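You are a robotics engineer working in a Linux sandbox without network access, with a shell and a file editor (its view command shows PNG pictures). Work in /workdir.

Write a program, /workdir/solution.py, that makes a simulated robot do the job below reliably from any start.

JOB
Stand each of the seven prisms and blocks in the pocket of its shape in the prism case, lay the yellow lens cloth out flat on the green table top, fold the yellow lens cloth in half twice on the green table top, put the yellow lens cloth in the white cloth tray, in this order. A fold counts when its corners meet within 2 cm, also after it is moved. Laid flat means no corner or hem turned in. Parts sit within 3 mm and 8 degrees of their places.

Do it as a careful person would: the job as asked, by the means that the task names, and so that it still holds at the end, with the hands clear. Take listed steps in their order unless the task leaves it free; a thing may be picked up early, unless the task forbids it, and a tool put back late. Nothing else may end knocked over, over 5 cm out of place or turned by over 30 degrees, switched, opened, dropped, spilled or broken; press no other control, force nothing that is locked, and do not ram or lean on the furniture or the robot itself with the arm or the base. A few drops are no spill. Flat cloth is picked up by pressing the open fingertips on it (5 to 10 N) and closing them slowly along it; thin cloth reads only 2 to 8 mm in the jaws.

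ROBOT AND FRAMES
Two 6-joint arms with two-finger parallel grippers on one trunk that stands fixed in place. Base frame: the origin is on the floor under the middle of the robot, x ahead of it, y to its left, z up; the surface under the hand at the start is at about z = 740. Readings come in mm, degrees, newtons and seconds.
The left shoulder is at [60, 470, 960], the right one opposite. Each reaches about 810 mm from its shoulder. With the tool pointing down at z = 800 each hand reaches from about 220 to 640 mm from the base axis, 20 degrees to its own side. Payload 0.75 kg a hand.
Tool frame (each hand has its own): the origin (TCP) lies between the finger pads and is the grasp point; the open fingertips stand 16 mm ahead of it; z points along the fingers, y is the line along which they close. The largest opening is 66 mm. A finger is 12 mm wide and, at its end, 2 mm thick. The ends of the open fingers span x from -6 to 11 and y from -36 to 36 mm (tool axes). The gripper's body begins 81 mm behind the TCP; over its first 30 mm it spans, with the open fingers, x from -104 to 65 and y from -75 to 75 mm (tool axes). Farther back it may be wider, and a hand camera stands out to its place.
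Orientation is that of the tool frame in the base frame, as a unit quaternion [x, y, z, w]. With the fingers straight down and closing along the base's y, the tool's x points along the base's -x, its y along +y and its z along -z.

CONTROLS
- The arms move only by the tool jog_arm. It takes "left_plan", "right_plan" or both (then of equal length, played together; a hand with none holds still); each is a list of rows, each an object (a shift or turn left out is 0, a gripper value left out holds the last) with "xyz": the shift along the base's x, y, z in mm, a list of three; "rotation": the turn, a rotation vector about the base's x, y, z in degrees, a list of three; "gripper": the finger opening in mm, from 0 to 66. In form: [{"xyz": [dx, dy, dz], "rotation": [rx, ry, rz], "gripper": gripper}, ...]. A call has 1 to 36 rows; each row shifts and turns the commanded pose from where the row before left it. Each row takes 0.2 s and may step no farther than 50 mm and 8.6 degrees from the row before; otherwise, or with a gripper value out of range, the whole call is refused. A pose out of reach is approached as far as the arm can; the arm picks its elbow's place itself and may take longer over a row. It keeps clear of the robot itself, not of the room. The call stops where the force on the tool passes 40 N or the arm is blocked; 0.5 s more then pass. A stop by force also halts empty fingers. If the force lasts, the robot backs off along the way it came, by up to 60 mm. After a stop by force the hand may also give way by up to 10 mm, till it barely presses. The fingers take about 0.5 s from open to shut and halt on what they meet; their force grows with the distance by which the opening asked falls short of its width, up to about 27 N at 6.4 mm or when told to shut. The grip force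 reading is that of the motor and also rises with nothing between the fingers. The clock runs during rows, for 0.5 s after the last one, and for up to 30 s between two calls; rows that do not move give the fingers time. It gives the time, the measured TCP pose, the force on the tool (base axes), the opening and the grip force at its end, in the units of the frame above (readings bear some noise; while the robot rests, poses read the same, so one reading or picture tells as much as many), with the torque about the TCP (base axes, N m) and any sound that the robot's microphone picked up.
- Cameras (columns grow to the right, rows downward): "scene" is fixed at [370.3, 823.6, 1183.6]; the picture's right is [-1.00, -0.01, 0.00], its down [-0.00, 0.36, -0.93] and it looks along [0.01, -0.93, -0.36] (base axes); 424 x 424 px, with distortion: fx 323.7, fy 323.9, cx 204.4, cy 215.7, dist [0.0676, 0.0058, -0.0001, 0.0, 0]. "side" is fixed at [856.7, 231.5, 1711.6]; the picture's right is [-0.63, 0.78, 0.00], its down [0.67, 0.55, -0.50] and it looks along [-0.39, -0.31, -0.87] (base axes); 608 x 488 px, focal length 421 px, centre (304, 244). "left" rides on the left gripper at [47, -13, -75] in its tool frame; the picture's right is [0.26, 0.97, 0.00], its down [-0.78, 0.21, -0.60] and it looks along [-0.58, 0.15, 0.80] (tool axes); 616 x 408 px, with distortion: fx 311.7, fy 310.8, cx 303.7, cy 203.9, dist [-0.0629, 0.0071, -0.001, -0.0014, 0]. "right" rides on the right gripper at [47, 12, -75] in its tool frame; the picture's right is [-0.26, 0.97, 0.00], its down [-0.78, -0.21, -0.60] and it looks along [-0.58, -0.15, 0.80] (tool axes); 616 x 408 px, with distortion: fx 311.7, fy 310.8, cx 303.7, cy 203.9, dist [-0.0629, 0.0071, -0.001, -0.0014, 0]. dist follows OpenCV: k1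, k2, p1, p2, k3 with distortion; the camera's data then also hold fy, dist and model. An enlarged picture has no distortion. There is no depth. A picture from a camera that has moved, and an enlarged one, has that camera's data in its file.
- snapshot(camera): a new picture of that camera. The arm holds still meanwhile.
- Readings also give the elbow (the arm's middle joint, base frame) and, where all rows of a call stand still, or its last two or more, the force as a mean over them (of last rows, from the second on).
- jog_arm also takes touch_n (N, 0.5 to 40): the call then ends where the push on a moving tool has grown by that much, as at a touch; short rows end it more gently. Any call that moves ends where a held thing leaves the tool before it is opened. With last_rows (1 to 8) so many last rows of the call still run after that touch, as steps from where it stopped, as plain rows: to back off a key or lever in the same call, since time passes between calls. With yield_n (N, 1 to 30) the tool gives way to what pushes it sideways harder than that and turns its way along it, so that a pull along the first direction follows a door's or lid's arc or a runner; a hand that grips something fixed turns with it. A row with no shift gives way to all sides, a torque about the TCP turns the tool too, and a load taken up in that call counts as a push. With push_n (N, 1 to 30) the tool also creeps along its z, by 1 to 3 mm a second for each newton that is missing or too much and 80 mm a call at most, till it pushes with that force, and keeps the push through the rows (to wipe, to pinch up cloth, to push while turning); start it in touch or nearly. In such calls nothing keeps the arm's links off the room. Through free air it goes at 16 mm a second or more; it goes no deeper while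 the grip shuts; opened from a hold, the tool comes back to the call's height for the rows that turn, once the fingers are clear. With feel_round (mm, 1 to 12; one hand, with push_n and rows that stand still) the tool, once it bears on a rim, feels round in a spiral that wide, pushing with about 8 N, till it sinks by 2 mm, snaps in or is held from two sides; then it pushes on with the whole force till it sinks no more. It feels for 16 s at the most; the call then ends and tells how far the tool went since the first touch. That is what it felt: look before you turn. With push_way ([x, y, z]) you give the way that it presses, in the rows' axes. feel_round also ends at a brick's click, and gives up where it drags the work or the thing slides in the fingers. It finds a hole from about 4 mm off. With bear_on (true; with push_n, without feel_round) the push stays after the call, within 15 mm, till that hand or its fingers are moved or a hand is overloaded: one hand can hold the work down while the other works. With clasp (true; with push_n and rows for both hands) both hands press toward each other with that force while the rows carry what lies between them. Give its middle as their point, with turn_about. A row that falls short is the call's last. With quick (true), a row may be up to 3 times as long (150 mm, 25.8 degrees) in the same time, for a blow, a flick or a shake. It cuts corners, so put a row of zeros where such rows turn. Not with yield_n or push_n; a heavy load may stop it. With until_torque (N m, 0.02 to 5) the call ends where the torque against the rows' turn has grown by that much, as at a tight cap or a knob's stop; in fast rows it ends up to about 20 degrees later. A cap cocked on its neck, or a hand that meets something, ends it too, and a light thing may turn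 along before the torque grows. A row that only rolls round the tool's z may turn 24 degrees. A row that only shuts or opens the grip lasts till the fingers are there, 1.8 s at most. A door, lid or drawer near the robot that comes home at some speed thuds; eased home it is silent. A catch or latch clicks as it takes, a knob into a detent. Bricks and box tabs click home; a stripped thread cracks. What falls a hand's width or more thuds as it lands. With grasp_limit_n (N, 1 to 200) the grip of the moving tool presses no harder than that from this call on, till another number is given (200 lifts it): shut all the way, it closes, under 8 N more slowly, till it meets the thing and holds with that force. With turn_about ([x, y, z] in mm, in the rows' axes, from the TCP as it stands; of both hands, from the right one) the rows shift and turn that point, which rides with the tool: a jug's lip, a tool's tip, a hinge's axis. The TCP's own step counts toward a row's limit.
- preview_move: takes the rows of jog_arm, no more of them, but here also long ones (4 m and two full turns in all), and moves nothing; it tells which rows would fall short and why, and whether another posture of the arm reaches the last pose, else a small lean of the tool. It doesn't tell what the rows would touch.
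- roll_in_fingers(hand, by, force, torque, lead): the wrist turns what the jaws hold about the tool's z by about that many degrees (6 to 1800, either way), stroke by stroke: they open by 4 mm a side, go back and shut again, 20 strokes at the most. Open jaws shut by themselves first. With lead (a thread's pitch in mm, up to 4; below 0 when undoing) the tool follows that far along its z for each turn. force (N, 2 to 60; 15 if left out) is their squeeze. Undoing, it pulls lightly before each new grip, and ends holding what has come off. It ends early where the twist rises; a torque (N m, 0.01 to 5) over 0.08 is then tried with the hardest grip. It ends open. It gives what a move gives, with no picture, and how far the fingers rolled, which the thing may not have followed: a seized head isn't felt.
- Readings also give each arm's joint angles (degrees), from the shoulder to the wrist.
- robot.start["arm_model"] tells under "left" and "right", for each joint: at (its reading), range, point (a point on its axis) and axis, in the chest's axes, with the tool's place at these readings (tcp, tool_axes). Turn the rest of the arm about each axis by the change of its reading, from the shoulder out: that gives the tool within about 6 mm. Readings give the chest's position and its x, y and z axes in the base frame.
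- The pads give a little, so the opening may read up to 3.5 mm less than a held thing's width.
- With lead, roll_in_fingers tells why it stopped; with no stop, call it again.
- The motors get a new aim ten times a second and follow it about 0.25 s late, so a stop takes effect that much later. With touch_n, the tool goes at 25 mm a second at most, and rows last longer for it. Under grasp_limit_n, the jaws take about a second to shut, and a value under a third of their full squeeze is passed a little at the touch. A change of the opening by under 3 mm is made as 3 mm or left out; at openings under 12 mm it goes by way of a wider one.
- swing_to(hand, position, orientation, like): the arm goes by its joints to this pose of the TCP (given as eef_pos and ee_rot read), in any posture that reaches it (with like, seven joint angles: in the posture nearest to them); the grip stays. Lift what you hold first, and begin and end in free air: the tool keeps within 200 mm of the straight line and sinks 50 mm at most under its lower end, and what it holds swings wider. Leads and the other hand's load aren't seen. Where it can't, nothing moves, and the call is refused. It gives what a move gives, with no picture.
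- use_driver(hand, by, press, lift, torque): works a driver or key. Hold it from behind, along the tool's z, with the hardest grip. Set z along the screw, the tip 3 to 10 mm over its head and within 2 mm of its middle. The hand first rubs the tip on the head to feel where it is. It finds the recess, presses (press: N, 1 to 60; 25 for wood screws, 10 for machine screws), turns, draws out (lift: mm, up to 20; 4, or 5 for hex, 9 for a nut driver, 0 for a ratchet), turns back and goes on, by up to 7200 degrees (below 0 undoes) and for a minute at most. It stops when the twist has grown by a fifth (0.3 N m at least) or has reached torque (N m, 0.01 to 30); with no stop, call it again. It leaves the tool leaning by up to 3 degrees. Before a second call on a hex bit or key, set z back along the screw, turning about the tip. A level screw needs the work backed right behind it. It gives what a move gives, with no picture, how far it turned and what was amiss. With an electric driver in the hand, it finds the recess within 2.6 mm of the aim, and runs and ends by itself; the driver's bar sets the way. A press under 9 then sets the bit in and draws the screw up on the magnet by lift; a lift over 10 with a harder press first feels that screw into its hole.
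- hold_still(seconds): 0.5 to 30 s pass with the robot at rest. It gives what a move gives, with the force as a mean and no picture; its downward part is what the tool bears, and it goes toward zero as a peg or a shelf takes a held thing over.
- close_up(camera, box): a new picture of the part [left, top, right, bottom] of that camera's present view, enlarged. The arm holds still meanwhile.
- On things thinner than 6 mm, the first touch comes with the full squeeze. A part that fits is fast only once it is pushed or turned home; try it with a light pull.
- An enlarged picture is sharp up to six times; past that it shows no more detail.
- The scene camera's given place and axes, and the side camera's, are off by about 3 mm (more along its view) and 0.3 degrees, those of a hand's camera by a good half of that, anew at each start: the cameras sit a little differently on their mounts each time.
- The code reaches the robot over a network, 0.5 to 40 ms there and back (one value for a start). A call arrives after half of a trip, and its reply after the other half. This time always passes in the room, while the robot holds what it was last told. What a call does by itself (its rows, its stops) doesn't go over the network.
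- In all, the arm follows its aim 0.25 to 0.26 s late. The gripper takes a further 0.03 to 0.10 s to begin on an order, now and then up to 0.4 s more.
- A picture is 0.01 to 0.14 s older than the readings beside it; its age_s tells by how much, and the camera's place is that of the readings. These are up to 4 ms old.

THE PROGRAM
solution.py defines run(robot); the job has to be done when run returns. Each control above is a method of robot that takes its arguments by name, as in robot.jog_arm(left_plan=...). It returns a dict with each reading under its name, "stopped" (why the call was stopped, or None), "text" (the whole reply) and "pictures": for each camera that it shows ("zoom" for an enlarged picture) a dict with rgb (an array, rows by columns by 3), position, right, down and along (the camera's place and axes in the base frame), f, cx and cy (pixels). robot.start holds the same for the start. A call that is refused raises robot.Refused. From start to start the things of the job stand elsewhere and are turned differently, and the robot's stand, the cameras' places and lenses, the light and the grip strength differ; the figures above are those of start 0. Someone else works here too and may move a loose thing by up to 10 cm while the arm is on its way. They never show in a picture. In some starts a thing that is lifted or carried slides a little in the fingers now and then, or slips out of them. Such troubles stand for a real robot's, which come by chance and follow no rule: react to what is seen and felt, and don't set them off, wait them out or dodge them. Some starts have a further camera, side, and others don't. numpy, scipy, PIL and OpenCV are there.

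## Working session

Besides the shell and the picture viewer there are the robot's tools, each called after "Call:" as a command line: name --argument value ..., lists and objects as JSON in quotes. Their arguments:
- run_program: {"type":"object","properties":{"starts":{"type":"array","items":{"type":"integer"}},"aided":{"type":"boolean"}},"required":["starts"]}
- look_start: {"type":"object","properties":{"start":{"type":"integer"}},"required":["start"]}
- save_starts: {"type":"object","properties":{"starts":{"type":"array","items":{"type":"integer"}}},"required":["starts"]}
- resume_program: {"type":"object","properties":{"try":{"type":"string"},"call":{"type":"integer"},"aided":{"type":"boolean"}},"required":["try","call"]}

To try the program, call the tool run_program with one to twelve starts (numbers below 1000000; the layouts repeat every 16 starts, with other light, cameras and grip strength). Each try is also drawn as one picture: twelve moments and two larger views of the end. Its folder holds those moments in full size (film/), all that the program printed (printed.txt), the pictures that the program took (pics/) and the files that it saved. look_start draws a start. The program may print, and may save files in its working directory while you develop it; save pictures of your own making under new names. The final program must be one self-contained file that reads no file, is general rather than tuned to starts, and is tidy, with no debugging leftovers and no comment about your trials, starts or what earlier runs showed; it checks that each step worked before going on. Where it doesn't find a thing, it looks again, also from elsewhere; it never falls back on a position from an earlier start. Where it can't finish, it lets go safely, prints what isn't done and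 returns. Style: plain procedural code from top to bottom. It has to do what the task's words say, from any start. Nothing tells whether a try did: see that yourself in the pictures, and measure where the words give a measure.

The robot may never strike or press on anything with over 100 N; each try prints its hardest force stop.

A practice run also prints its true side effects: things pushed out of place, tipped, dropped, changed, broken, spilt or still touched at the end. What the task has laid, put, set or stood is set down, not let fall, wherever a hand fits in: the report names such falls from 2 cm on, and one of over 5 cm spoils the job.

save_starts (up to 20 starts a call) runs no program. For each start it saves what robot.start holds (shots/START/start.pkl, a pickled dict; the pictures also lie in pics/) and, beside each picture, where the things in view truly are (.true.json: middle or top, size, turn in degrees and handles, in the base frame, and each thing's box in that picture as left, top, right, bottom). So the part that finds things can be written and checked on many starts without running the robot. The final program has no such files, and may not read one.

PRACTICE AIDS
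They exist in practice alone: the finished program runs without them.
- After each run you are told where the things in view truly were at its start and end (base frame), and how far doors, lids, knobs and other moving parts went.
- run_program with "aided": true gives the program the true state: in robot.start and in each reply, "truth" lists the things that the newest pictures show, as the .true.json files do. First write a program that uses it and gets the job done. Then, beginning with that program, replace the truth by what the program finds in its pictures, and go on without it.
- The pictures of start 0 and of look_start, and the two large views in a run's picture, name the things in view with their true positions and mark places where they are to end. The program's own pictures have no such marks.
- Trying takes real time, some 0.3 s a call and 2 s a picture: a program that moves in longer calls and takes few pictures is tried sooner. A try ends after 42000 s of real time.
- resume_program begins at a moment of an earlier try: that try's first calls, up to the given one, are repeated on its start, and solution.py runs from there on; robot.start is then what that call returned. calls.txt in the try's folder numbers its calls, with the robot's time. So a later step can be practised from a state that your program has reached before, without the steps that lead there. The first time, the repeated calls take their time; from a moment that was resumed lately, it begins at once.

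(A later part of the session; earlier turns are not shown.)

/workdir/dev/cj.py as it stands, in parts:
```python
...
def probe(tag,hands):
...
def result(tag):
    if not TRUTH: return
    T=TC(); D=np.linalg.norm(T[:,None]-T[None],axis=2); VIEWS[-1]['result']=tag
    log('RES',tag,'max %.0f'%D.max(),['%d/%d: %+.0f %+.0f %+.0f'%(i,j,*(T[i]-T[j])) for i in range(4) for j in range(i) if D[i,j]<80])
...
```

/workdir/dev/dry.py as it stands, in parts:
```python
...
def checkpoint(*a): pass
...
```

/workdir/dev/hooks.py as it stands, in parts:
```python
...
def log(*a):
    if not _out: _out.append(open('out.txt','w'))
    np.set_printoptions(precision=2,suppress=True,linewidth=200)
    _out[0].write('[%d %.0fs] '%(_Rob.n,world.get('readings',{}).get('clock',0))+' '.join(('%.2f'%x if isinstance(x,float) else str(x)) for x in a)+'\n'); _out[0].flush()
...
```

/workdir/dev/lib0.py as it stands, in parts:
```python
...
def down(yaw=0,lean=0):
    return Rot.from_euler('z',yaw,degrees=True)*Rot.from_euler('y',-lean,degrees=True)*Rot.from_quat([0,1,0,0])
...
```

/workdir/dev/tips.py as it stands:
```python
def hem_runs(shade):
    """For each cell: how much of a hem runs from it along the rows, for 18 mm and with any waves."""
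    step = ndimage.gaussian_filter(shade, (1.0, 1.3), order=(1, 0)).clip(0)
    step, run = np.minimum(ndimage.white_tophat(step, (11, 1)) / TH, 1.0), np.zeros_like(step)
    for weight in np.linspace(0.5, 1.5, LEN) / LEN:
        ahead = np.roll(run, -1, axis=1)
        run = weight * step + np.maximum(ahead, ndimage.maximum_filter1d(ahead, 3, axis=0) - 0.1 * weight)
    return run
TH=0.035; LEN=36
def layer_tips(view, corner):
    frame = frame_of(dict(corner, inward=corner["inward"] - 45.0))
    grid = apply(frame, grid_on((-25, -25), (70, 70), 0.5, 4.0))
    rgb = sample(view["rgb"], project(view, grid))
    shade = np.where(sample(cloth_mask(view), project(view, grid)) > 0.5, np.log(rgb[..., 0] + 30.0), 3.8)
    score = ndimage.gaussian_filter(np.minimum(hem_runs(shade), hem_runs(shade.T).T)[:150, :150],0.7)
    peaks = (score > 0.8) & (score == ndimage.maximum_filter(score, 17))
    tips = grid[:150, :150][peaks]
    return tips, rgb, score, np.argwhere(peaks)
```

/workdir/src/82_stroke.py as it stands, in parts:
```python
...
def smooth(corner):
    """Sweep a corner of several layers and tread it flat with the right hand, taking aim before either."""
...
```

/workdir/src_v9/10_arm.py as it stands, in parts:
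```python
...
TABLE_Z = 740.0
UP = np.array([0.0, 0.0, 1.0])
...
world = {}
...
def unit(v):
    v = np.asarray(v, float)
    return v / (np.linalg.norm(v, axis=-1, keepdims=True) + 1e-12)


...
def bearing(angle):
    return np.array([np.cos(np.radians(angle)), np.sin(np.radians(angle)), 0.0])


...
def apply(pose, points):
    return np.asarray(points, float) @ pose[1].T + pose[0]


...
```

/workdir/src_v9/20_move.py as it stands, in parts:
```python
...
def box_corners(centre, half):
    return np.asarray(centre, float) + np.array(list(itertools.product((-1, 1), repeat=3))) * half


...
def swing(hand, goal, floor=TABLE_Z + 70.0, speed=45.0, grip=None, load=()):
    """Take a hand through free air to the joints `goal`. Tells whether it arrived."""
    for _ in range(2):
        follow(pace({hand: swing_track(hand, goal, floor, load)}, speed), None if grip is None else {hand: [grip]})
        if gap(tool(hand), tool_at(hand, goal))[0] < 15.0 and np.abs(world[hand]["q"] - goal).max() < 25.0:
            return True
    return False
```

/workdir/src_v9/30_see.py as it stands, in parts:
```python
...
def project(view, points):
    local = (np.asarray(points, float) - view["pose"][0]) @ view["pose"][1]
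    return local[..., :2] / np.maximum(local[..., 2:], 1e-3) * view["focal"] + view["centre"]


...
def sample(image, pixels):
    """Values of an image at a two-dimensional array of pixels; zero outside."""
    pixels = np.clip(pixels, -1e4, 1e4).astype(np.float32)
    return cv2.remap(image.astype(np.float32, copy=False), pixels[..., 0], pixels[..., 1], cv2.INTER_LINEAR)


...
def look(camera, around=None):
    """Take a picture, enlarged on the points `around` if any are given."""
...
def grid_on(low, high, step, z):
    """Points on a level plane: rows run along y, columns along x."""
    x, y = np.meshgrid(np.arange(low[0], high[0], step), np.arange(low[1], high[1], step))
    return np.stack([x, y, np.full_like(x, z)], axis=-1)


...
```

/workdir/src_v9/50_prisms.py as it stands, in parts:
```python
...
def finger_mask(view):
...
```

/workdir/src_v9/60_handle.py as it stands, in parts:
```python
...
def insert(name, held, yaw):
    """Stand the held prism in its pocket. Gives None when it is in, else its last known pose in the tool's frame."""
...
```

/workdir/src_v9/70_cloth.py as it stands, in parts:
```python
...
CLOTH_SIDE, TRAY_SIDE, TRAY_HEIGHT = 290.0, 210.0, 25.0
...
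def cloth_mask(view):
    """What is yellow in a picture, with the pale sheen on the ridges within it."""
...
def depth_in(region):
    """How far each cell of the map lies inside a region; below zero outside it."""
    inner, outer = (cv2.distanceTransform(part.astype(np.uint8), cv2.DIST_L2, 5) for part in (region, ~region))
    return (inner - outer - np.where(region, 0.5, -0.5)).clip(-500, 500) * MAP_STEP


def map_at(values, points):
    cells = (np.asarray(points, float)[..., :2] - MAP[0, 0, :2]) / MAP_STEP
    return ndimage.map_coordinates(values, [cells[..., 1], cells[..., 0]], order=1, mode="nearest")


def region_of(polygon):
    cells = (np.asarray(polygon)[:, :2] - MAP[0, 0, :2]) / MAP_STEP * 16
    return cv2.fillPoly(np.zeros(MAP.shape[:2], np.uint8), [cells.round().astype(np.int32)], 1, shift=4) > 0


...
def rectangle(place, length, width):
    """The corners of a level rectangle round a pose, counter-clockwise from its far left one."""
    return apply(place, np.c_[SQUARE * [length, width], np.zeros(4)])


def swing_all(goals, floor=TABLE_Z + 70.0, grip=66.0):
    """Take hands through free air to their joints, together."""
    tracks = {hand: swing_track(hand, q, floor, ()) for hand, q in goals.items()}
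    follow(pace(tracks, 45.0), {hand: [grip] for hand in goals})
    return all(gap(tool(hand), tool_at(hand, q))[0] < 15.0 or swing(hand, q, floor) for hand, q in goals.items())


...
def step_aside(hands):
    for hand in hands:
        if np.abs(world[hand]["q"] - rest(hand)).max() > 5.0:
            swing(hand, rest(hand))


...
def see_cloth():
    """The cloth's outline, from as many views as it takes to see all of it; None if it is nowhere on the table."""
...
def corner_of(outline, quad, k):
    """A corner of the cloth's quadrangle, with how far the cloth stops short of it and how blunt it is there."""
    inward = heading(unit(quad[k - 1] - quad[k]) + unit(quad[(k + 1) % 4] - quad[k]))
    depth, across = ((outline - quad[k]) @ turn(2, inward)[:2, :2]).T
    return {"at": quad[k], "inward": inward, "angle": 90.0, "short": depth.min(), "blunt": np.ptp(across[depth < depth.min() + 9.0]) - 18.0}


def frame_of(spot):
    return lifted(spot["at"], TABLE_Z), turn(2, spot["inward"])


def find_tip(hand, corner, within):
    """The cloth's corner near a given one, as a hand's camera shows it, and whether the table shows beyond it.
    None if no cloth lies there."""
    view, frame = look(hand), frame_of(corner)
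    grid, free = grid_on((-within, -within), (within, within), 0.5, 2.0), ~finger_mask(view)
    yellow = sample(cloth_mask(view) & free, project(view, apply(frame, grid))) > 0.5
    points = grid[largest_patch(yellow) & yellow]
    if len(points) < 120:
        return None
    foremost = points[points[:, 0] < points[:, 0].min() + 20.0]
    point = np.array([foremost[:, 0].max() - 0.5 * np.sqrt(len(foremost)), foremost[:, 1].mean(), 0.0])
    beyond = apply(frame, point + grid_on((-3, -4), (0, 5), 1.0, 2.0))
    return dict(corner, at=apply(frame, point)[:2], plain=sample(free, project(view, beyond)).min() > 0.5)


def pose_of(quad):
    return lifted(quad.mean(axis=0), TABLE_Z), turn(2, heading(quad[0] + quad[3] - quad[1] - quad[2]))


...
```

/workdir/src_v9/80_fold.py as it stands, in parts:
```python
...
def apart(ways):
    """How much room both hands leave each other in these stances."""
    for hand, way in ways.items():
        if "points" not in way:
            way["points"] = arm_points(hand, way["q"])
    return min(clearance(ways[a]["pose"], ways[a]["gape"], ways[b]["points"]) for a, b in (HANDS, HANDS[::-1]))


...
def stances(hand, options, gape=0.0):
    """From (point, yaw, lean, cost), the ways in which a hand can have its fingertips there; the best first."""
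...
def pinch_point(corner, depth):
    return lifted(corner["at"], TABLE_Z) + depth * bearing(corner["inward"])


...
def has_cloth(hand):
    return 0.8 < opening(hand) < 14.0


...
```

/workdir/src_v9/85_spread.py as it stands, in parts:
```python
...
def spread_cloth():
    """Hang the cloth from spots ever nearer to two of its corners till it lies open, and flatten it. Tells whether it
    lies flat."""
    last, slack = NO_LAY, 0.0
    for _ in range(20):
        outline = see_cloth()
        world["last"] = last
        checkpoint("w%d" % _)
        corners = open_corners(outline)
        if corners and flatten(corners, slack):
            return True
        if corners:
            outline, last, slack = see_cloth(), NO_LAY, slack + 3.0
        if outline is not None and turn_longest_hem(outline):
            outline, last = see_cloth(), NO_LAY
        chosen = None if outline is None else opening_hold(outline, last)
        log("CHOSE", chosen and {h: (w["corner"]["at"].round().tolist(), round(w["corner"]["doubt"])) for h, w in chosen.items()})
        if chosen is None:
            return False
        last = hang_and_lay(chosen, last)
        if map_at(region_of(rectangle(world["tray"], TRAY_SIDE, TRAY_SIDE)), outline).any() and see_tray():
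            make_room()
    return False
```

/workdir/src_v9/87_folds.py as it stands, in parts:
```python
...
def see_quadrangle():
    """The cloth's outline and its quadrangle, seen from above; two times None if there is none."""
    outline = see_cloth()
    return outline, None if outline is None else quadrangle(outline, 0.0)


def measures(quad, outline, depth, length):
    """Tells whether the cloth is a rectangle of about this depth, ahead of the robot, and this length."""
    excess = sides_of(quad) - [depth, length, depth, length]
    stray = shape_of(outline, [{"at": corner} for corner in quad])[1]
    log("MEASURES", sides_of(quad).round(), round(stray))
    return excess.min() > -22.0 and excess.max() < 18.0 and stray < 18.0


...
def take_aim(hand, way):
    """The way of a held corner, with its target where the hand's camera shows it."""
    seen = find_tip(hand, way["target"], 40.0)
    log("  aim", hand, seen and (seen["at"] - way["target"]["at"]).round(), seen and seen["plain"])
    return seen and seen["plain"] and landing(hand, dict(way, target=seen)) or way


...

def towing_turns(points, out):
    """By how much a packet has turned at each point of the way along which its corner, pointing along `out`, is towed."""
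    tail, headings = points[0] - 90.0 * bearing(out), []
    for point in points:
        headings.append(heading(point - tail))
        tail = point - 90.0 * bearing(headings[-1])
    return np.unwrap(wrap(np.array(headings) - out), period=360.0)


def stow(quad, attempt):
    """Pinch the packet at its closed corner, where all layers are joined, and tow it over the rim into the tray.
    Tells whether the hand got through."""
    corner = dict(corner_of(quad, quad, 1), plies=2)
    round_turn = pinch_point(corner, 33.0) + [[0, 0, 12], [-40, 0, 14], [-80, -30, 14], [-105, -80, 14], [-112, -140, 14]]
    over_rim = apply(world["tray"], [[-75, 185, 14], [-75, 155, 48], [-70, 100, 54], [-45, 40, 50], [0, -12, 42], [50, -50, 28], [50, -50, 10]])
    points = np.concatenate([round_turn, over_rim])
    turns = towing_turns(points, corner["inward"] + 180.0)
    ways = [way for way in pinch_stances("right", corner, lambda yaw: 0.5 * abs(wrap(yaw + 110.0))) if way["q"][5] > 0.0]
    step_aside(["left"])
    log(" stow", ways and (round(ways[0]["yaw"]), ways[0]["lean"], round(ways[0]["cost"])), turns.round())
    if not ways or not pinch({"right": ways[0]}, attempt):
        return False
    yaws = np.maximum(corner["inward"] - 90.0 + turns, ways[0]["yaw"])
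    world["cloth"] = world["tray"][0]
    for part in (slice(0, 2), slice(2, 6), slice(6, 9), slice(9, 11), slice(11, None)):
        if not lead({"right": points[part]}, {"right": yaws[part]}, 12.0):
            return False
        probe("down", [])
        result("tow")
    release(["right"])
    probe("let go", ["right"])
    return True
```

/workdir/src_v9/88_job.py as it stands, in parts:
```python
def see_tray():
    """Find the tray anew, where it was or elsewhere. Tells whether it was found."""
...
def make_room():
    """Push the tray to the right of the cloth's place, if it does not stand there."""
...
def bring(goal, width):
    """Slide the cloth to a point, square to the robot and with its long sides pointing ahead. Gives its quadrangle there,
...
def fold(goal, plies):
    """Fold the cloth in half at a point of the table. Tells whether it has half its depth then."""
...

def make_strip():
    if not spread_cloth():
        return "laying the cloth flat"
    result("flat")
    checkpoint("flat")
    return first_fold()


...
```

```bash
cd /workdir && sed -n 1,250p src/60_handle.py | cut -c1-200
```

```text
# ---------------------------------------------------------------- handling the prisms, with the left hand

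CARRY_Z = TABLE_Z + 47.0
# The face of the robot's own platform, with the margin that the arms keep from it.
PLATFORM = np.array([[183.0, y, z] for y in range(-800, 800, 12) for z in range(836, 745, -15)])
# Ways to pinch a prism: the heading along which the fingers close, a point of that line, and how unsteady it is.
PINCHES = {
    "triangular prism": [(angle, (0, 0), 0.0) for angle in (30, 90, 150)],
    "half round block": [(90, (0, 0), 0.0), (0, (0, -12.0), 60.0)],
    "right angle prism": [(45, (0, 0), 0.0), (0, (0, -16.0), 30.0), (90, (-16.0, 0), 30.0), (135, (0, 0), 90.0)],
    "oblong block": [(0, (0, 0), 0.0), (90, (0, 0), 3.0)],
    "round rod lens": [(angle, (0, 0), 0.0) for angle in range(0, 180, 15)],
    "splitter cube": [(0, (0, 0), 0.0), (90, (0, 0), 0.0)],
    "trapezoid prism": [(90, (0, 0), 0.0), (33, (-7.0, 0), 40.0), (147, (7.0, 0), 40.0), (0, (0, -10.0), 120.0)],
}


def end_swap(name):
    """The half turn that swaps a prism's ends and leaves its shape as it is: every shape has a mirror line."""
    return np.zeros(3), to_matrix(180.0 * bearing(45.0 if name == "right angle prism" else 90.0))


def righted(name, pose):
    return pose if pose[1][2, 2] >= 0 else compose(pose, end_swap(name))


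def is_lying(pose):
    return abs(pose[1][2, 2]) < 0.7


def seat(name, yaw=0.0):
    """Pose of a prism that stands in its pocket."""
    return compose(world["case"], (lifted(POCKETS[name], PRISM_LENGTH / 2 - POCKET_DEPTH), turn(2, yaw)))


def shifted(pose, by):
    return pose[0] + by, pose[1]


def obstacles(but):
    """Points on all that stands about, except for the prism `but`."""
    poses = dict(world["loose"], **{name: seat(name) for name in world["seated"]})
    points = [apply(pose, wire_frame(name, 4.0)[0]) for name, pose in poses.items() if name != but]
    lid = grid_on(-CASE_HALF, CASE_HALF + 0.1, 7.0, 0.0).reshape(-1, 3)
    return np.concatenate(points + [apply(world["case"], lid), PLATFORM])


def across(name, angle, point):
    """Middle and width of a prism along a closing direction."""
    extent = (OUTLINES[name] - point) @ bearing(angle)[:2]
    return lifted(point, 0.0) + bearing(angle) * (extent.max() + extent.min()) / 2, np.ptp(extent)


def upright_holds(name):
    """Holds on a prism's upper half: (the tool's pose in the prism's frame, width, cost)."""
    for (angle, point, unsteady), side, lean in itertools.product(
            PINCHES[name], (-90, 90), (0, 12, -12, 24, -24, 34, -34, 44)):
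        middle, width = across(name, angle, point)
        R = pointing(angle + side, lean)
        under = 5.0 * R[2, 2] - 6.5 * abs(R[2, 0])
        yield (middle - UP * under - 11.0 * R[:, 2], R), width, unsteady + 0.5 * abs(lean)


def any_holds(name, pose):
    """Holds on a prism that lies or leans. The slanting ones let a quarter turn about the closing line stand it up."""
    down = -pose[1][2]
    floor = max(apply(pose, corners_of(name))[:, 2].min(), FOAM_Z if over_case(pose[0]) else TABLE_Z)
    lines = [(bearing(angle), *across(name, angle, point), unsteady) for angle, point, unsteady in PINCHES[name]]
    lines = [line for line in lines if abs(line[0] @ down) < 0.3] + [(UP, centroid(name), PRISM_LENGTH, 0.0)]
    for (axis, middle, width, unsteady), side, lean in itertools.product(
            lines, (1, -1), (0, 20, -20, 35, -36, -39, -42, 48, 51, 54)):
        ahead = unit(down - (down @ axis) * axis)
        R = np.c_[np.cross(side * axis, ahead), side * axis, ahead] @ turn(1, -lean)
        hold = (middle - 10.0 * R[:, 2], R)
        lack = max(0.0, floor + 2.5 - lowest_point(compose(pose, hold), width))
        if lack < 5.0 and abs(axis @ down) < 0.55:
            yield shifted(hold, -lack * down), width, unsteady + 3.0 * lack + 0.1 * abs(lean)


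def strain(pose, gape, points, retreat):
    """How awkward a pose of the tool is, or None if it or the way back from it is out of reach or cramped."""
    q, back = posture_for("left", pose), posture_for("left", shifted(pose, retreat))
    if q is None or back is None or np.abs(q - back).max() > 50.0 or lowest_point(pose, gape) < TABLE_Z - 1.5:
        return None
    points = points[np.abs(points - pose[0]).max(axis=1) < 170.0]
    room = min(clearance(way, gape, points[points[:, 2] > FOAM_Z + 1.0]) for way in (pose, shifted(pose, retreat / 2)))
    if room < 3.0 or clearance(pose, gape, points) < 1.5 or apply(pose, BODY_CORNERS)[:, 2].min() < TABLE_Z + 15.0:
        return None
    bent = max(0.0, 50.0 - q[2]) + max(0.0, 35.0 - q[4]) + 0.1 * abs(q[3]) + 0.03 * abs(q[5])
    return 3.0 * max(0.0, 10.0 - room) + bent


def best_transfer(name, pose, holds, goals):
    """The best way to take a prism from `pose` to one of the poses `goals`: (cost, hold, width, goal), or None."""
    points, best = obstacles(name), None
    for hold, width, cost in sorted(holds, key=lambda option: option[2]):
        if best and cost > best[0]:
            break
        grasp = compose(pose, hold)
        cost += 60.0 * sum(np.all(np.less(gap(grasp, missed), (12.0, 25.0))) for missed in world["missed"])
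        taking = strain(grasp, min(width + 14.0, 66.0), points, -45.0 * grasp[1][:, 2])
        for goal in goals if taking is not None else []:
            leaving = strain(compose(goal, hold), width + 8.0, points, 40.0 * UP)
            if leaving is not None and (best is None or cost + taking + leaving < best[0]):
                best = (cost + taking + leaving, hold, width, goal)
    return best


def seats(name):
    return [seat(name, yaw) for yaw in range(0, 360, PERIODS.get(name, 360))]


def close_look(spot, tilt, side):
    """An enlarged picture of the surroundings of a spot; None if the hand cannot get there."""
    outward = heading(spot - world["left"]["shoulder"])
    q = viewpoint("left", spot, 200.0, sight_line(outward + side, tilt), (300, 130))
    return look("left", box_corners(spot, [36, 36, 20])) if q is not None and swing("left", q, grip=66.0) else None


def shows(view, spot):
    pixel = project(view, spot)
    return inside(view, pixel, 15.0) and not finger_mask(view)[int(pixel[1]), int(pixel[0])]


def over_case(point, margin=0.0):
    return bool(np.all(np.abs(apply(inverse(world["case"]), point)[:2]) < CASE_HALF[:2] + margin))


def examine(spots, views):
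    """Tell which of the missing prisms rest at these spots, looking closer where the views leave doubt."""
    for spot in spots:
        names = [name for name in OUTLINES if name not in world["seated"] and name not in world["loose"]]
        known = list(world["loose"].values()) + [seat(name) for name in world["seated"]]
        if not names or any(np.linalg.norm((pose[0] - spot)[:2]) < 17.0 for pose in known):
            continue
        floors = [FOAM_Z - POCKET_DEPTH, FOAM_Z - 3.0] if over_case(spot) else [TABLE_Z]
        share, seeing = 0.0, [view for view in views if shows(view, spot)]
        for closer in (False, True):
            if closer and share < 0.65:
                seeing = [view for view in (close_look(spot, *way) for way in ((5, 0), (32, 60), (32, -60))) if view]
            if share < 0.65 and len(seeing) > 1:
                share, name, pose = max((identify(seeing, spot, names, z) for z in floors), key=lambda fit: fit[0])
        if share > 0.6:
            world["loose"][name] = righted(name, pose)


def look_at_case(side=0.0, tilt=15.0):
    """Find the case anew and look at it with the left hand. Gives the picture, or None."""
    for searched in (False, True):
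        if searched and not locate_case():
            break
        away = world["case"][0] - world["left"]["shoulder"]
        q = viewpoint("left", world["case"][0], 280.0, sight_line(heading(away) + side, tilt), (300, 150))
        if q is not None and swing("left", q, grip=66.0):
            view = look("left")
            fit = sight_case(view)
            if fit:
                world["case"] = level(fit[0])
                return view
    return None


def survey():
    """Look over the left arm's part of the table until all loose prisms are found."""
    world["loose"], views = {}, [view for view in [look_at_case()] if view]
    rounds = [[(340, 130, -90), (350, 330, -90), (350, 480, 90), (420, 250, 90), (400, 330, 0)],
              [(330, 30, -45), (480, 80, -90), (520, 300, 0), (500, 520, 90), (340, 620, 90), (330, 300, 45)],
              [(400, -80, -60), (620, 150, -45), (650, 400, 0), (600, 620, 45), (420, 700, 60)]]
    for places in rounds:
        for x, y, roll in places:
            q = viewpoint("left", np.array([x, y, TABLE_Z]), 310.0, sight_line(roll, 12.0), (300, 170), roll)
            if q is not None and swing("left", q, grip=66.0):
                views.append(look("left"))
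        world["surveyed"] = views
        spots = [spot for spot in glass_spots(views, TABLE_Z + 16.0) if spot[0] > 225.0 and not over_case(spot, -5.0)]
        examine(spots + [spot for spot in glass_spots(views, FOAM_Z + 13.0) if over_case(spot, 10.0)], views)
        if len(world["loose"]) + len(world["seated"]) == len(OUTLINES):
            break


def free_spots(name, near):
    """A few places on the bare table with room for a prism and the hand round it, the handiest first."""
    grid, views = grid_on((260, -60), (620, 700), 5.0, TABLE_Z), world["surveyed"]
    share, count = share_seen(views, [table_and_glass(view)[0] for view in views], grid)
    bare = np.pad((share > 0.6) & (count > 0.5), 1)
    room = np.minimum(ndimage.distance_transform_edt(bare)[1:-1, 1:-1] * 5.0 + 25.0,
                      cKDTree(obstacles(name)[:, :2]).query(grid[..., :2])[0])
    reach = np.linalg.norm((grid - world["left"]["shoulder"])[..., :2], axis=2)
    way = np.linalg.norm(grid - near, axis=2)
    merit, spots = np.minimum(room, 100.0) - 0.15 * np.abs(reach - 430.0) - 0.05 * way - 1e3 * (room < 55.0), []
    while len(spots) < 5 and merit.max() > -500.0:
        spots.append(grid[np.unravel_index(merit.argmax(), merit.shape)])
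        merit[np.linalg.norm(grid - spots[-1], axis=2) < 60.0] = -1e3
    return spots


def on_table(name, spot, ways):
    """Poses of a prism that touches the table at a spot, oriented in these ways and turned all round."""
    return [(spot - UP * (corners_of(name) @ way[2]).min(), turn(2, yaw) @ way)
            for way in ways for yaw in range(0, 360, 30)]


def rests_at(name, spot, upright):
    """Poses in which a prism rests on the table at a spot: on either end, or else on its broad sides."""
    if upright:
        ways = [np.eye(3), end_swap(name)[1]]
    else:
        ends = np.array([OUTLINES[name], np.roll(OUTLINES[name], -1, axis=0)]) - centroid(name)[:2]
        footing = np.abs((ends * unit(ends[1] - ends[0])).sum(axis=2)).min(axis=0)
        downs = side_normals(name)[footing > 0.5 * footing.max()]
        ways = [np.array([UP, np.cross(UP, down), -down]) for down in downs[::max(1, len(downs) // 8)]]
    return on_table(name, spot, ways)


def tipping_transfer(name, pose, holds, spot):
    """A transfer that takes a prism by its ends and leans it so far that it settles on one of them; or None."""
    transfers = []
    for hold, width, cost in holds:
        footing = ((corners_of(name) - centroid(name)) @ hold[1][:, 2]).max()
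        if abs(hold[1][2, 1]) > 0.9 and footing > 17.0:
            goals = on_table(name, spot, [pointing(0.0) @ turn(0, side * 50.0) @ hold[1].T for side in (1, -1)])
            transfers.append(best_transfer(name, pose, [(hold, width, cost - 3.0 * footing)], goals))
    return min(filter(None, transfers), key=lambda option: option[0], default=None)


def way_round(name, pose, spots, may_lie=True):
    """A transfer to the bare table from which a prism can go into its pocket, or at least be stood up; or None."""
    holds = any_holds(name, pose) if pose[1][2, 2] < 0.9 else upright_holds(name)
    holds, fallback = [hold for hold in holds if best_transfer(name, pose, [hold], [pose])], None
    for upright in (True, False):
        for spot in spots:
            transfers = [best_transfer(name, pose, holds, [goal]) for goal in rests_at(name, spot, upright)]
            for transfer in sorted(filter(None, transfers), key=lambda option: option[0])[:8]:
                goal = righted(name, transfer[3])
                if not may_lie or (best_transfer(name, goal, upright_holds(name), seats(name)) if upright
                                   else way_round(name, goal, spots[:2], False)):
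                    return transfer
                fallback = fallback or (transfer if upright else None)
        for spot in spots:
            fallback = fallback or tipping_transfer(name, pose, holds, spot)
        if fallback or not may_lie:
            return fallback
    return None


def holding():
    return opening("left") > 8.0 and world["readings"]["left_gripper_force"] > 4.0
```

```bash
cd /workdir && sed -n 251,460p src/60_handle.py | cut -c1-200
```

```text
def pick(name, hold, width):
    """Take a loose prism and lift it. Gives its pose in the tool's frame, or None if that failed."""
    pose, gape = world["loose"][name], min(width + 14.0, 66.0)
    grasp = compose(pose, hold)
    q = posture_for("left", shifted(grasp, -45.0 * grasp[1][:, 2]))
    if q is None or not swing("left", q, floor=CARRY_Z + 15.0, grip=66.0):
        return None
    patch = patch_of(look("left", box_corners(pose[0], [30, 30, 18])), pose[0], 0.25)
    above = FOAM_Z if over_case(pose[0]) else -np.inf
    pose, share = track_prism([patch], name, pose, 4.0, (0.1, 0.1, 2.0, 0.4, 0.4, 0.03), above)
    grasp = compose(pose, hold)
    if share < 0.6 or not move({"left": [shifted(grasp, -20.0 * grasp[1][:, 2])]}, 15.0, {"left": gape}):
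        return None
    move({"left": [shifted(grasp, -4.0 * grasp[1][:, 2])]}, 6.0)
    settle({"left": grasp}, 0.9, 5)
    world["missed"].append(grasp)
    if gap(tool("left"), grasp)[0] > 5.0:
        move({"left": [shifted(tool("left"), -45.0 * grasp[1][:, 2])]}, 15.0)
        return None
    held = compose(inverse(tool("left")), pose)
    held[0][1] -= compose(inverse(tool("left")), grasp)[0][1]
    set_grips({"left": width - 2.0}, 3)
    set_grips({"left": 0.0})
    del world["loose"][name]
    raise_load(name, held)
    if not holding():
        return None
    world["missed"].pop()
    return held


def raise_load(name, held):
    lack = CARRY_Z - lowest_point(tool("left"), opening("left"), apply(held, corners_of(name)))
    move({"left": [shifted(tool("left"), lack * UP)]}, 15.0)


def carry(name, held, goal):
    """Take the held prism to a place at carrying height over `goal`. Tells whether it got there."""
    over = compose(shifted(goal, (CARRY_Z - apply(goal, corners_of(name))[:, 2].min()) * UP), inverse(held))
    q = posture_for("left", over, margin=0.5)
    return q is not None and swing("left", q, CARRY_Z, 30.0, load=apply(held, corners_of(name))) and holding()


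def see_held(view, name, held, above=-np.inf):
    """The pose of the held prism in the tool's frame as a picture shows it, or None."""
    pose = compose(tool("left"), held)
    patch = patch_of(view, pose[0], 0.16, 42.0)
    for reach, slack in ((3.0, 1.0), (8.0, 0.3)):
        fit, share = track_prism([patch], name, pose, reach, slack * np.array([0.3, 0.3, 0.6, 0.1, 0.1, 0.03]), above)
        if share > 0.55 and holding():
            return compose(inverse(tool("left")), fit)
    return None


def see_pocket(view, name, held):
    """Fit the case round a pocket, in a picture taken with its prism in the hand. Tells whether that worked."""
    hidden = hidden_mask(view, [(name, compose(tool("left"), held))])
    for reach, spread, length in ((3.0, (1.5, 1.5, 0.3, 0.1, 0.1, 0.7), 60.0), (12.0, (6, 6, 1, 0.3, 0.3, 3), 120.0)):
        fit = track_case(view, level(world["case"]), reach, hidden, spread, POCKETS[name])
        if fit and fit[2] > length:
            world["case"] = fit[0]
            return True
    return False


def let_go(by=10.0):
    set_grips({"left": opening("left") + by}, 2)
    move({"left": [shifted(tool("left"), 45.0 * UP)]}, 12.0)


def set_down(name, held, goal):
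    """Set the held prism on the table at `goal` and see how it rests. Tells whether it got there."""
    if not carry(name, held, goal):
        return False
    held = see_held(look("left"), name, held) or held
    for pose in (compose(goal, inverse(held)), tool("left")):
        height = apply(compose(pose, held), corners_of(name))[:, 2].min() - TABLE_Z
        if move({"left": [shifted(pose, (5.0 - height) * UP)]}, 10.0):
            break
    move({"left": [shifted(tool("left"), -7.0 * UP)]}, 2.0)
    if 0.5 < abs(goal[1][2, 2]) < 0.9:
        set_grips({"left": 58.0}, 6)
        move({"left": [shifted(tool("left"), -35.0 * unit(lifted(tool("left")[1][:, 2], 0.0)))]}, 5.0)
    let_go(16.0)
    examine([lifted(apply(goal, centroid(name)), TABLE_Z + 15.0)], [])
    return True


def put_aside(name, held):
    """Get the held prism out of the hand: onto the bare table or, failing that, straight down."""
    points = obstacles(name)
    for upright, spot in itertools.product((True, False), free_spots(name, tool("left")[0])):
        costs = [(strain(compose(goal, inverse(held)), opening("left") + 10.0, points, 40.0 * UP), goal)
                 for goal in rests_at(name, spot, upright)]
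        costs = [(cost + 0.2 * gap(goal, compose(tool("left"), held))[1], goal) for cost, goal in costs if cost is not None]
        if not holding() or costs and set_down(name, held, min(costs, key=lambda option: option[0])[1]):
            return
    floor = FOAM_Z if over_case(tool("left")[0], 15.0) else TABLE_Z
    move({"left": [shifted(tool("left"), (floor - apply(compose(tool("left"), held), corners_of(name))[:, 2].min()) * UP)]}, 5.0)
    let_go(16.0)


def misplacement(name, pose, goal):
    """How far the corners of a prism's foot are, at worst, from being right over those of `goal`."""
    foot = corners_of(name)[:len(OUTLINES[name])]
    if name == "round rod lens":
        foot = foot.mean(axis=0, keepdims=True)
    return np.linalg.norm((apply(pose, foot) - apply(goal, foot))[:, :2], axis=1).max()


def insert(name, held, yaw):
    """Stand the held prism in its pocket. Gives None when it is in, else its last known pose in the tool's frame."""
    def lower_to(height, speed):
        return move({"left": [compose(shifted(seat(name, yaw), (POCKET_DEPTH + height) * UP), inverse(held))]}, speed)

    def height_now():
        return compose(tool("left"), held)[0][2] - seat(name)[0][2] - POCKET_DEPTH

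    def measure():
        nonlocal held
        view = look("left")
        seen = see_held(view, name, held, FOAM_Z + 0.5)
        held = seen or held
        return seen is not None and see_pocket(view, name, held)

    if not (carry(name, held, seat(name, yaw)) and measure()):
        if not (holding() and locate_case() and carry(name, held, seat(name, yaw)) and measure()):
            return held
    for _ in range(6):
        if not (lower_to(5.0, 10.0) and measure() or lower_to(25.0, 10.0) and measure() and lower_to(5.0, 10.0)):
            break
        for tries in range(14):
            lower_to(2.0, 5.0)
            if misplacement(name, compose(tool("left"), held), seat(name, yaw)) < 0.4 + 0.04 * tries:
                break
        lower_to(-5.0, 2.0)
        if height_now() < -2.2:
            lower_to(-POCKET_DEPTH, 3.0)
            lower_to(-POCKET_DEPTH - 4.0, 2.0)
            held = see_held(look("left"), name, held, FOAM_Z + 0.5) or held
            if height_now() < 2.5 - POCKET_DEPTH and holding():
                let_go()
                return None
    raise_load(name, held)
    return held


def check_seats():
    """Look at the case from three sides and keep as seated only the prisms that stand right in their pockets."""
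    views = [view for view in (look_at_case(*way) for way in ((-60, 30), (60, 30), (0, 10))) if view]
    for name, yaw in list(world["seated"].items()):
        goal = seat(name, yaw)
        patches = [patch_of(view, goal[0]) for view in views if shows(view, goal[0])]
        pose, share = track_prism(patches, name, goal, 4.0, above=FOAM_Z + 1.0)
        if share < 0.5 or gap(pose, goal)[0] > 3.5 or pose[1][2, 2] < np.cos(np.radians(6.0)):
            del world["seated"][name]


def next_transfer():
    """The prism to move next, its transfer, and whether that ends in the pocket. Far pockets come first."""
    names = sorted(world["loose"], key=lambda name: (
        not over_case(world["loose"][name][0]), -np.linalg.norm(seat(name)[0] - world["left"]["shoulder"])))
    for name in names:
        pose = world["loose"][name]
        transfer = None if is_lying(pose) else best_transfer(name, pose, upright_holds(name), seats(name))
        if transfer:
            return name, transfer, True
    for name in names:
        transfer = way_round(name, world["loose"][name], free_spots(name, world["loose"][name][0]))
        if transfer:
            return name, transfer, False
    return None, None, False


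def stand_prisms():
    """Bring all prisms into their pockets. Tells whether they are seen to stand there."""
    for _ in range(30):
        if len(world["seated"]) == len(OUTLINES):
            check_seats()
            if len(world["seated"]) == len(OUTLINES):
                return True
        if not world["loose"]:
            survey()
        name, transfer, final = next_transfer()
        held = transfer and pick(name, *transfer[1:3])
        if held and final:
            yaw = heading((world["case"][1].T @ transfer[3][1])[:, 0])
            held = insert(name, held, yaw)
            world["case"] = level(world["case"])
            if held is None:
                world["seated"][name] = yaw
                continue
        elif held and set_down(name, held, transfer[3]) and name in world["loose"]:
            continue
        if held and holding():
            put_aside(name, held)
        world["loose"] = {}
    return False
```

```bash
cd /workdir && python3 - <<'E'
import sys; sys.path.insert(0,'dev'); from ed import F
f=F('src/70_cloth.py')
f.rep("def find_tip(hand, corner, within):","def find_tip(hand, corner, within, height=2.0):")
f.rep("(within, within), 0.5, 2.0), ~finger_mask(view)","(within, within), 0.5, height), ~finger_mask(view)")
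f.rep("grid_on((-3, -4), (0, 5), 1.0, 2.0))","grid_on((-3, -4), (0, 5), 1.0, height))")
f.rep("def pose_of(quad):",'''def hem_runs(shade):
    """For each cell of a picture: how much of a hem runs from it along the rows, over 36 cells and with any waves."""
    step = ndimage.gaussian_filter(shade, (1.0, 1.3), order=(1, 0)).clip(0)
    step, run = np.minimum(ndimage.white_tophat(step, (11, 1)) / 0.035, 1.0), np.zeros_like(step)
    for weight in np.linspace(0.5, 1.5, 36) / 36:
        ahead = np.roll(run, -1, axis=1)
        run = weight * step + np.maximum(ahead, ndimage.maximum_filter1d(ahead, 3, axis=0) - 0.1 * weight)
    return run


def layer_tips(view, corner):
    """The points near a corner of the folded cloth from which two hems run: the corners of its layers."""
    grid = apply(frame_of(dict(corner, inward=corner["inward"] - 45.0)), grid_on((-25, -25), (70, 70), 0.5, 4.0))
    pixels = project(view, grid)
    shade = np.where(sample(cloth_mask(view), pixels) > 0.5, np.log(sample(view["rgb"][..., 0], pixels) + 30.0), 3.8)
    score = ndimage.gaussian_filter(np.minimum(hem_runs(shade), hem_runs(shade.T).T)[:150, :150], 0.7)
    return grid[:150, :150][(score > 0.8) & (score == ndimage.maximum_filter(score, 17))]


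def pose_of(quad):''')
f=F('src/87_folds.py')
f.rep('seen = find_tip(hand, way["target"], 40.0)','seen = find_tip(hand, way["target"], 40.0, 3.0 * way["corner"]["plies"] - 1.0)')
f.rep("[[-75, 185, 14], [-75, 155, 48], [-70, 100, 54], [-45, 40, 50], [0, -12, 42], [50, -50, 28], [50, -50, 10]]",
      "[[-75, 185, 14], [-75, 155, 48], [-75, 100, 54], [-65, 25, 50], [-35, -28, 44],\n                                     [10, -48, 36], [52, -52, 26], [52, -52, 10]]")
f.rep("slice(6, 9), slice(9, 11), slice(11, None))","slice(6, 9), slice(9, 12), slice(12, None))")
f.rep("def towing_turns(points, out):",'''def corner_spread(corner):
    """How far apart the layers' corners lie at the packet's open corner, as the right hand's camera shows them from
    low down. None if it gets no such view."""
    step_aside(["left"])
    spreads, middle = [], pinch_point(corner, 20.0) + 5.0 * UP
    for side in (0.0, 24.0):
        options = [(middle + 33.0 * UP - back * bearing(sight), sight + 10.0, lean, 2.0 * abs(off) - 1.5 * back)
                   for back, off, lean in itertools.product((118, 98, 78, 58), (0, -12, 12), (-15, 0, 15, 30))
                   for sight in [corner["inward"] + side + off]]
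        ways = [way for way in stances("right", options, 66.0) if way["pose"][0][0] > 205.0]
        if ways and swing("right", ways[0]["q"], TABLE_Z + 45.0, grip=66.0):
            view = look("right", box_corners(middle, [36, 36, 5]))
            tips = np.cross(layer_tips(view, corner), unit(middle - view["pose"][0]))
            spreads += [pdist(tips).max(initial=0.0)] * bool(len(tips))
            probe("spread", (side, corner, len(tips), spreads[-1:]))
    return max(spreads, default=None)


def towing_turns(points, out):''')
f=F('src/88_job.py')
s=open('src/88_job.py').read(); s=s[:s.index("def make_strip():")]
s+='''def second_fold():
    """Turn the cloth that is folded once, smooth its open corners and fold it again. Tells whether that worked."""
    goal = np.array([400.0, min(world["place"][0][1] + 70.0, -100.0), TABLE_Z])
    quad = bring(goal, CLOTH_SIDE / 2)
    if quad is None:
        return False
    for k in (2, 3):
        smooth(corner_of(quad, quad, k))
    checkpoint("smooth strip")
    return fold(goal, 2)


def corners_meet(k, within):
    """Tells whether the cloth is a square packet whose own corners, at its corner k, are not seen farther apart."""
    outline, quad = see_quadrangle()
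    result("fold2" if k == 3 else "stowed")
    if outline is None or not measures(quad, outline, CLOTH_SIDE / 2, CLOTH_SIDE / 2):
        return False
    return (corner_spread(corner_of(outline, quad, k)) or 0.0) <= within


def stow_packet():
    """Put the folded cloth in the tray. Tells whether it is seen to lie within the rim."""
    see_tray()
    make_room()
    for attempt in range(2):
        outline, quad = see_quadrangle()
        if outline is None or not measures(quad, outline, CLOTH_SIDE / 2, CLOTH_SIDE / 2):
            break
        if stow(quad, attempt):
            outline = see_cloth() if see_tray() else None
            log("  in tray", map_at(depth_in(tray_region()), outline).min())
            return outline is not None and map_at(depth_in(tray_region()), outline).min() > -3.0
        if has_cloth("right"):
            break
    return False


def fold_and_stow(within):
    """One go at the cloth, from whatever state it is in, with its corners to meet within a distance. Gives the number
    of steps that are done: laying it flat, folding it and putting it in the tray."""
    if not spread_cloth():
        return 0
    result("flat")
    checkpoint("flat")
    if not (fold(world["place"][0], 1) and second_fold() and corners_meet(3, within + 2.5)):
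        return 1
    checkpoint("packet")
    if not stow_packet():
        return 2
    return 3 if corners_meet(1, within) else 1
'''
open('src/88_job.py','w').write(s)
f=F('src/85_spread.py')
f.rep('map_at(region_of(rectangle(world["tray"], TRAY_SIDE, TRAY_SIDE)), outline)','map_at(tray_region(), outline)')
f=F('src/70_cloth.py')
f.rep("def swing_all(goals","""def tray_region():
    return region_of(rectangle(world["tray"], TRAY_SIDE, TRAY_SIDE))


def swing_all(goals""")
E
sed -n 1,22p src/10_arm.py; grep -n "least_squares\|linear_sum\|cKDTree" src/*.py | cut -c1-120; cat src/45_calibrate.py; cat dev/trace.py
```

```text
"""Stand seven prisms in their case, then spread a lens cloth, fold it twice and put it in its tray.

All lengths are in mm and all angles in degrees. A pose is a pair (position, rotation matrix).
"""
import itertools

import cv2
import numpy as np
from scipy import ndimage
from scipy.optimize import least_squares, linear_sum_assignment
from scipy.spatial import cKDTree
from scipy.spatial.transform import Rotation

HANDS = ("left", "right")
TABLE_Z = 740.0
UP = np.array([0.0, 0.0, 1.0])

# What the program knows at the moment: the robot, its last readings, and a record for each arm.
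world = {}


# ---------------------------------------------------------------- geometry
src/10_arm.py:10:from scipy.optimize import least_squares, linear_sum_assignment
src/10_arm.py:11:from scipy.spatial import cKDTree
src/60_handle.py:189:                      cKDTree(obstacles(name)[:, :2]).query(grid[..., :2])[0])
src/80_fold.py:300:    blocked, lanes, shoulder = cKDTree(things()[things()[:, 0] > 200.0, :2]), [], world[hand]["should


def sight_line(outward, tilt):
    """A direction that looks down, tilted toward a heading."""
    return bearing(outward) * np.sin(np.radians(tilt)) - UP * np.cos(np.radians(tilt))


def level(pose):
    return lifted(pose[0], FOAM_Z), turn(2, heading(pose[1][:, 0]))


def hidden_mask(view, prisms=()):
    """What the fingers, the seated prisms and some other (name, pose) prisms cover in a picture."""
    hidden = finger_mask(view).astype(np.uint8)
    for name, pose in [(name, seat(name)) for name in world["seated"]] + list(prisms):
        pixels = project(view, apply(pose, corners_of(name) * 1.04)).clip(-2e4, 2e4)
        cv2.fillConvexPoly(hidden, cv2.convexHull(pixels.astype(np.int32)), 1)
    return hidden


def sight_case(view, anew=False):
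    """Fit the case in a picture, near where it was last seen or else anywhere. None if that fails."""
    fit = None if anew else track_case(view, world["case"], 10.0, hidden_mask(view))
    if fit is None or fit[2] < 300.0:
        rough = find_case(view)
        fit = rough and track_case(view, rough, 12.0, finger_mask(view))
    return fit if fit and fit[2] > 200.0 else None


def locate_case():
    """Find the case with the fixed cameras or, failing that, with the left hand's. Tells whether it was found."""
    for camera in [c for c in ("side", "scene") if c in world["lenses"]]:
        rough = find_case(look(camera))
        if rough:
            view = look(camera, apply(rough, box_corners([0, 0, 0], CASE_HALF + 15.0)))
            fit = track_case(view, rough, 12.0, finger_mask(view))
            world["case"] = level(fit[0] if fit else rough)
            return True
    for y in (300.0, 50.0, 550.0):
        q = viewpoint("left", np.array([560.0, y, TABLE_Z]), 420.0, sight_line(0.0, 20.0))
        fit = q is not None and swing("left", q, grip=66.0) and sight_case(look("left"), anew=True)
        if fit:
            world["case"] = level(fit[0])
            return True
    return False


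# Views of the case for calibration: distance, tilt, and heading and roll away from the arm's own heading.
CALIBRATION_VIEWS = [(300, 20, 0, 0), (260, 30, -70, -60), (330, 10, 0, -80), (260, 50, -20, -10),
                     (260, 30, 70, 60), (330, 10, 0, 80), (220, 20, 0, 0), (300, 45, 40, -40), (300, 45, -40, 50)]


def calibrate_arm(hand, hands):
    """Look at the case from many sides and fit the calibration of `hands`. Tells whether enough views agree."""
    for distance, tilt, side, roll in CALIBRATION_VIEWS:
        own = [s for s in world["sightings"] if s["hand"] == hand]
        away = world["case"][0] - world[hand]["shoulder"]
        distance += 0.8 * max(0.0, np.linalg.norm(away[:2]) - 600.0)
        q = viewpoint(hand, world["case"][0], distance, sight_line(heading(away) + side, tilt), (300, 170),
                      heading(away) + roll)
        if q is None or not swing(hand, q, grip=66.0):
            continue
        view = look(hand, apply(world["case"], box_corners([0, 0, 0], CASE_HALF + 5.0)) if len(own) > 1 else None)
        fit = sight_case(view, anew=len(own) < 2)
        if fit:
            add_sighting(view, fit, len(own) > 1)
            calibrate(hands)
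    return sum(s["hand"] == hand and s["misfit"] < 8.0 for s in world["sightings"]) >= 4


def add_sighting(view, fit, trusted=True):
    """Note a sighting, as that of a new stay if the case is clearly not where it was."""
    shift, twist = gap(level(fit[0]), world["case"])
    if trusted and (shift > 12.0 or twist > 3.0):
        world["stay"] += 1
    note_sighting(view, fit)
def _short(x):
    if isinstance(x,tuple) and len(x)==2 and isinstance(x[0],np.ndarray) and x[0].shape==(3,) and getattr(x[1],'shape',0)==(3,3):
        return '<%s tilt%.0f yaw%.0f>'%(np.round(x[0],1).tolist(),np.degrees(np.arccos(np.clip(x[1][2,2],-1,1))),heading(x[1][:,0]))
    if isinstance(x,(tuple,list)): return '('+', '.join(_short(y) for y in x[:6])+')'
    if isinstance(x,dict): return 'view' if 'rgb' in x else '{'+', '.join(k[:6]+':'+_short(v) for k,v in x.items())+'}'
    if isinstance(x,np.ndarray): return str(np.round(x,1).tolist()) if x.size<13 else 'arr'+str(x.shape)
    if isinstance(x,(float,np.floating)): return '%.2f'%x
    return str(x)[:40]
_depth=[0]
def trace(*names,args=3):
    for n in names:
        def mk(n,f):
            def g(*a,**k):
                _depth[0]+=1
                try: r=f(*a,**k)
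                finally: _depth[0]-=1
                log('  '*_depth[0]+n,_short(a[:args]),'->',_short(r),'open %.1f %.1f'%(opening('left'),opening('right')))
                return r
            return g
        globals()[n]=mk(n,globals()[n])
```

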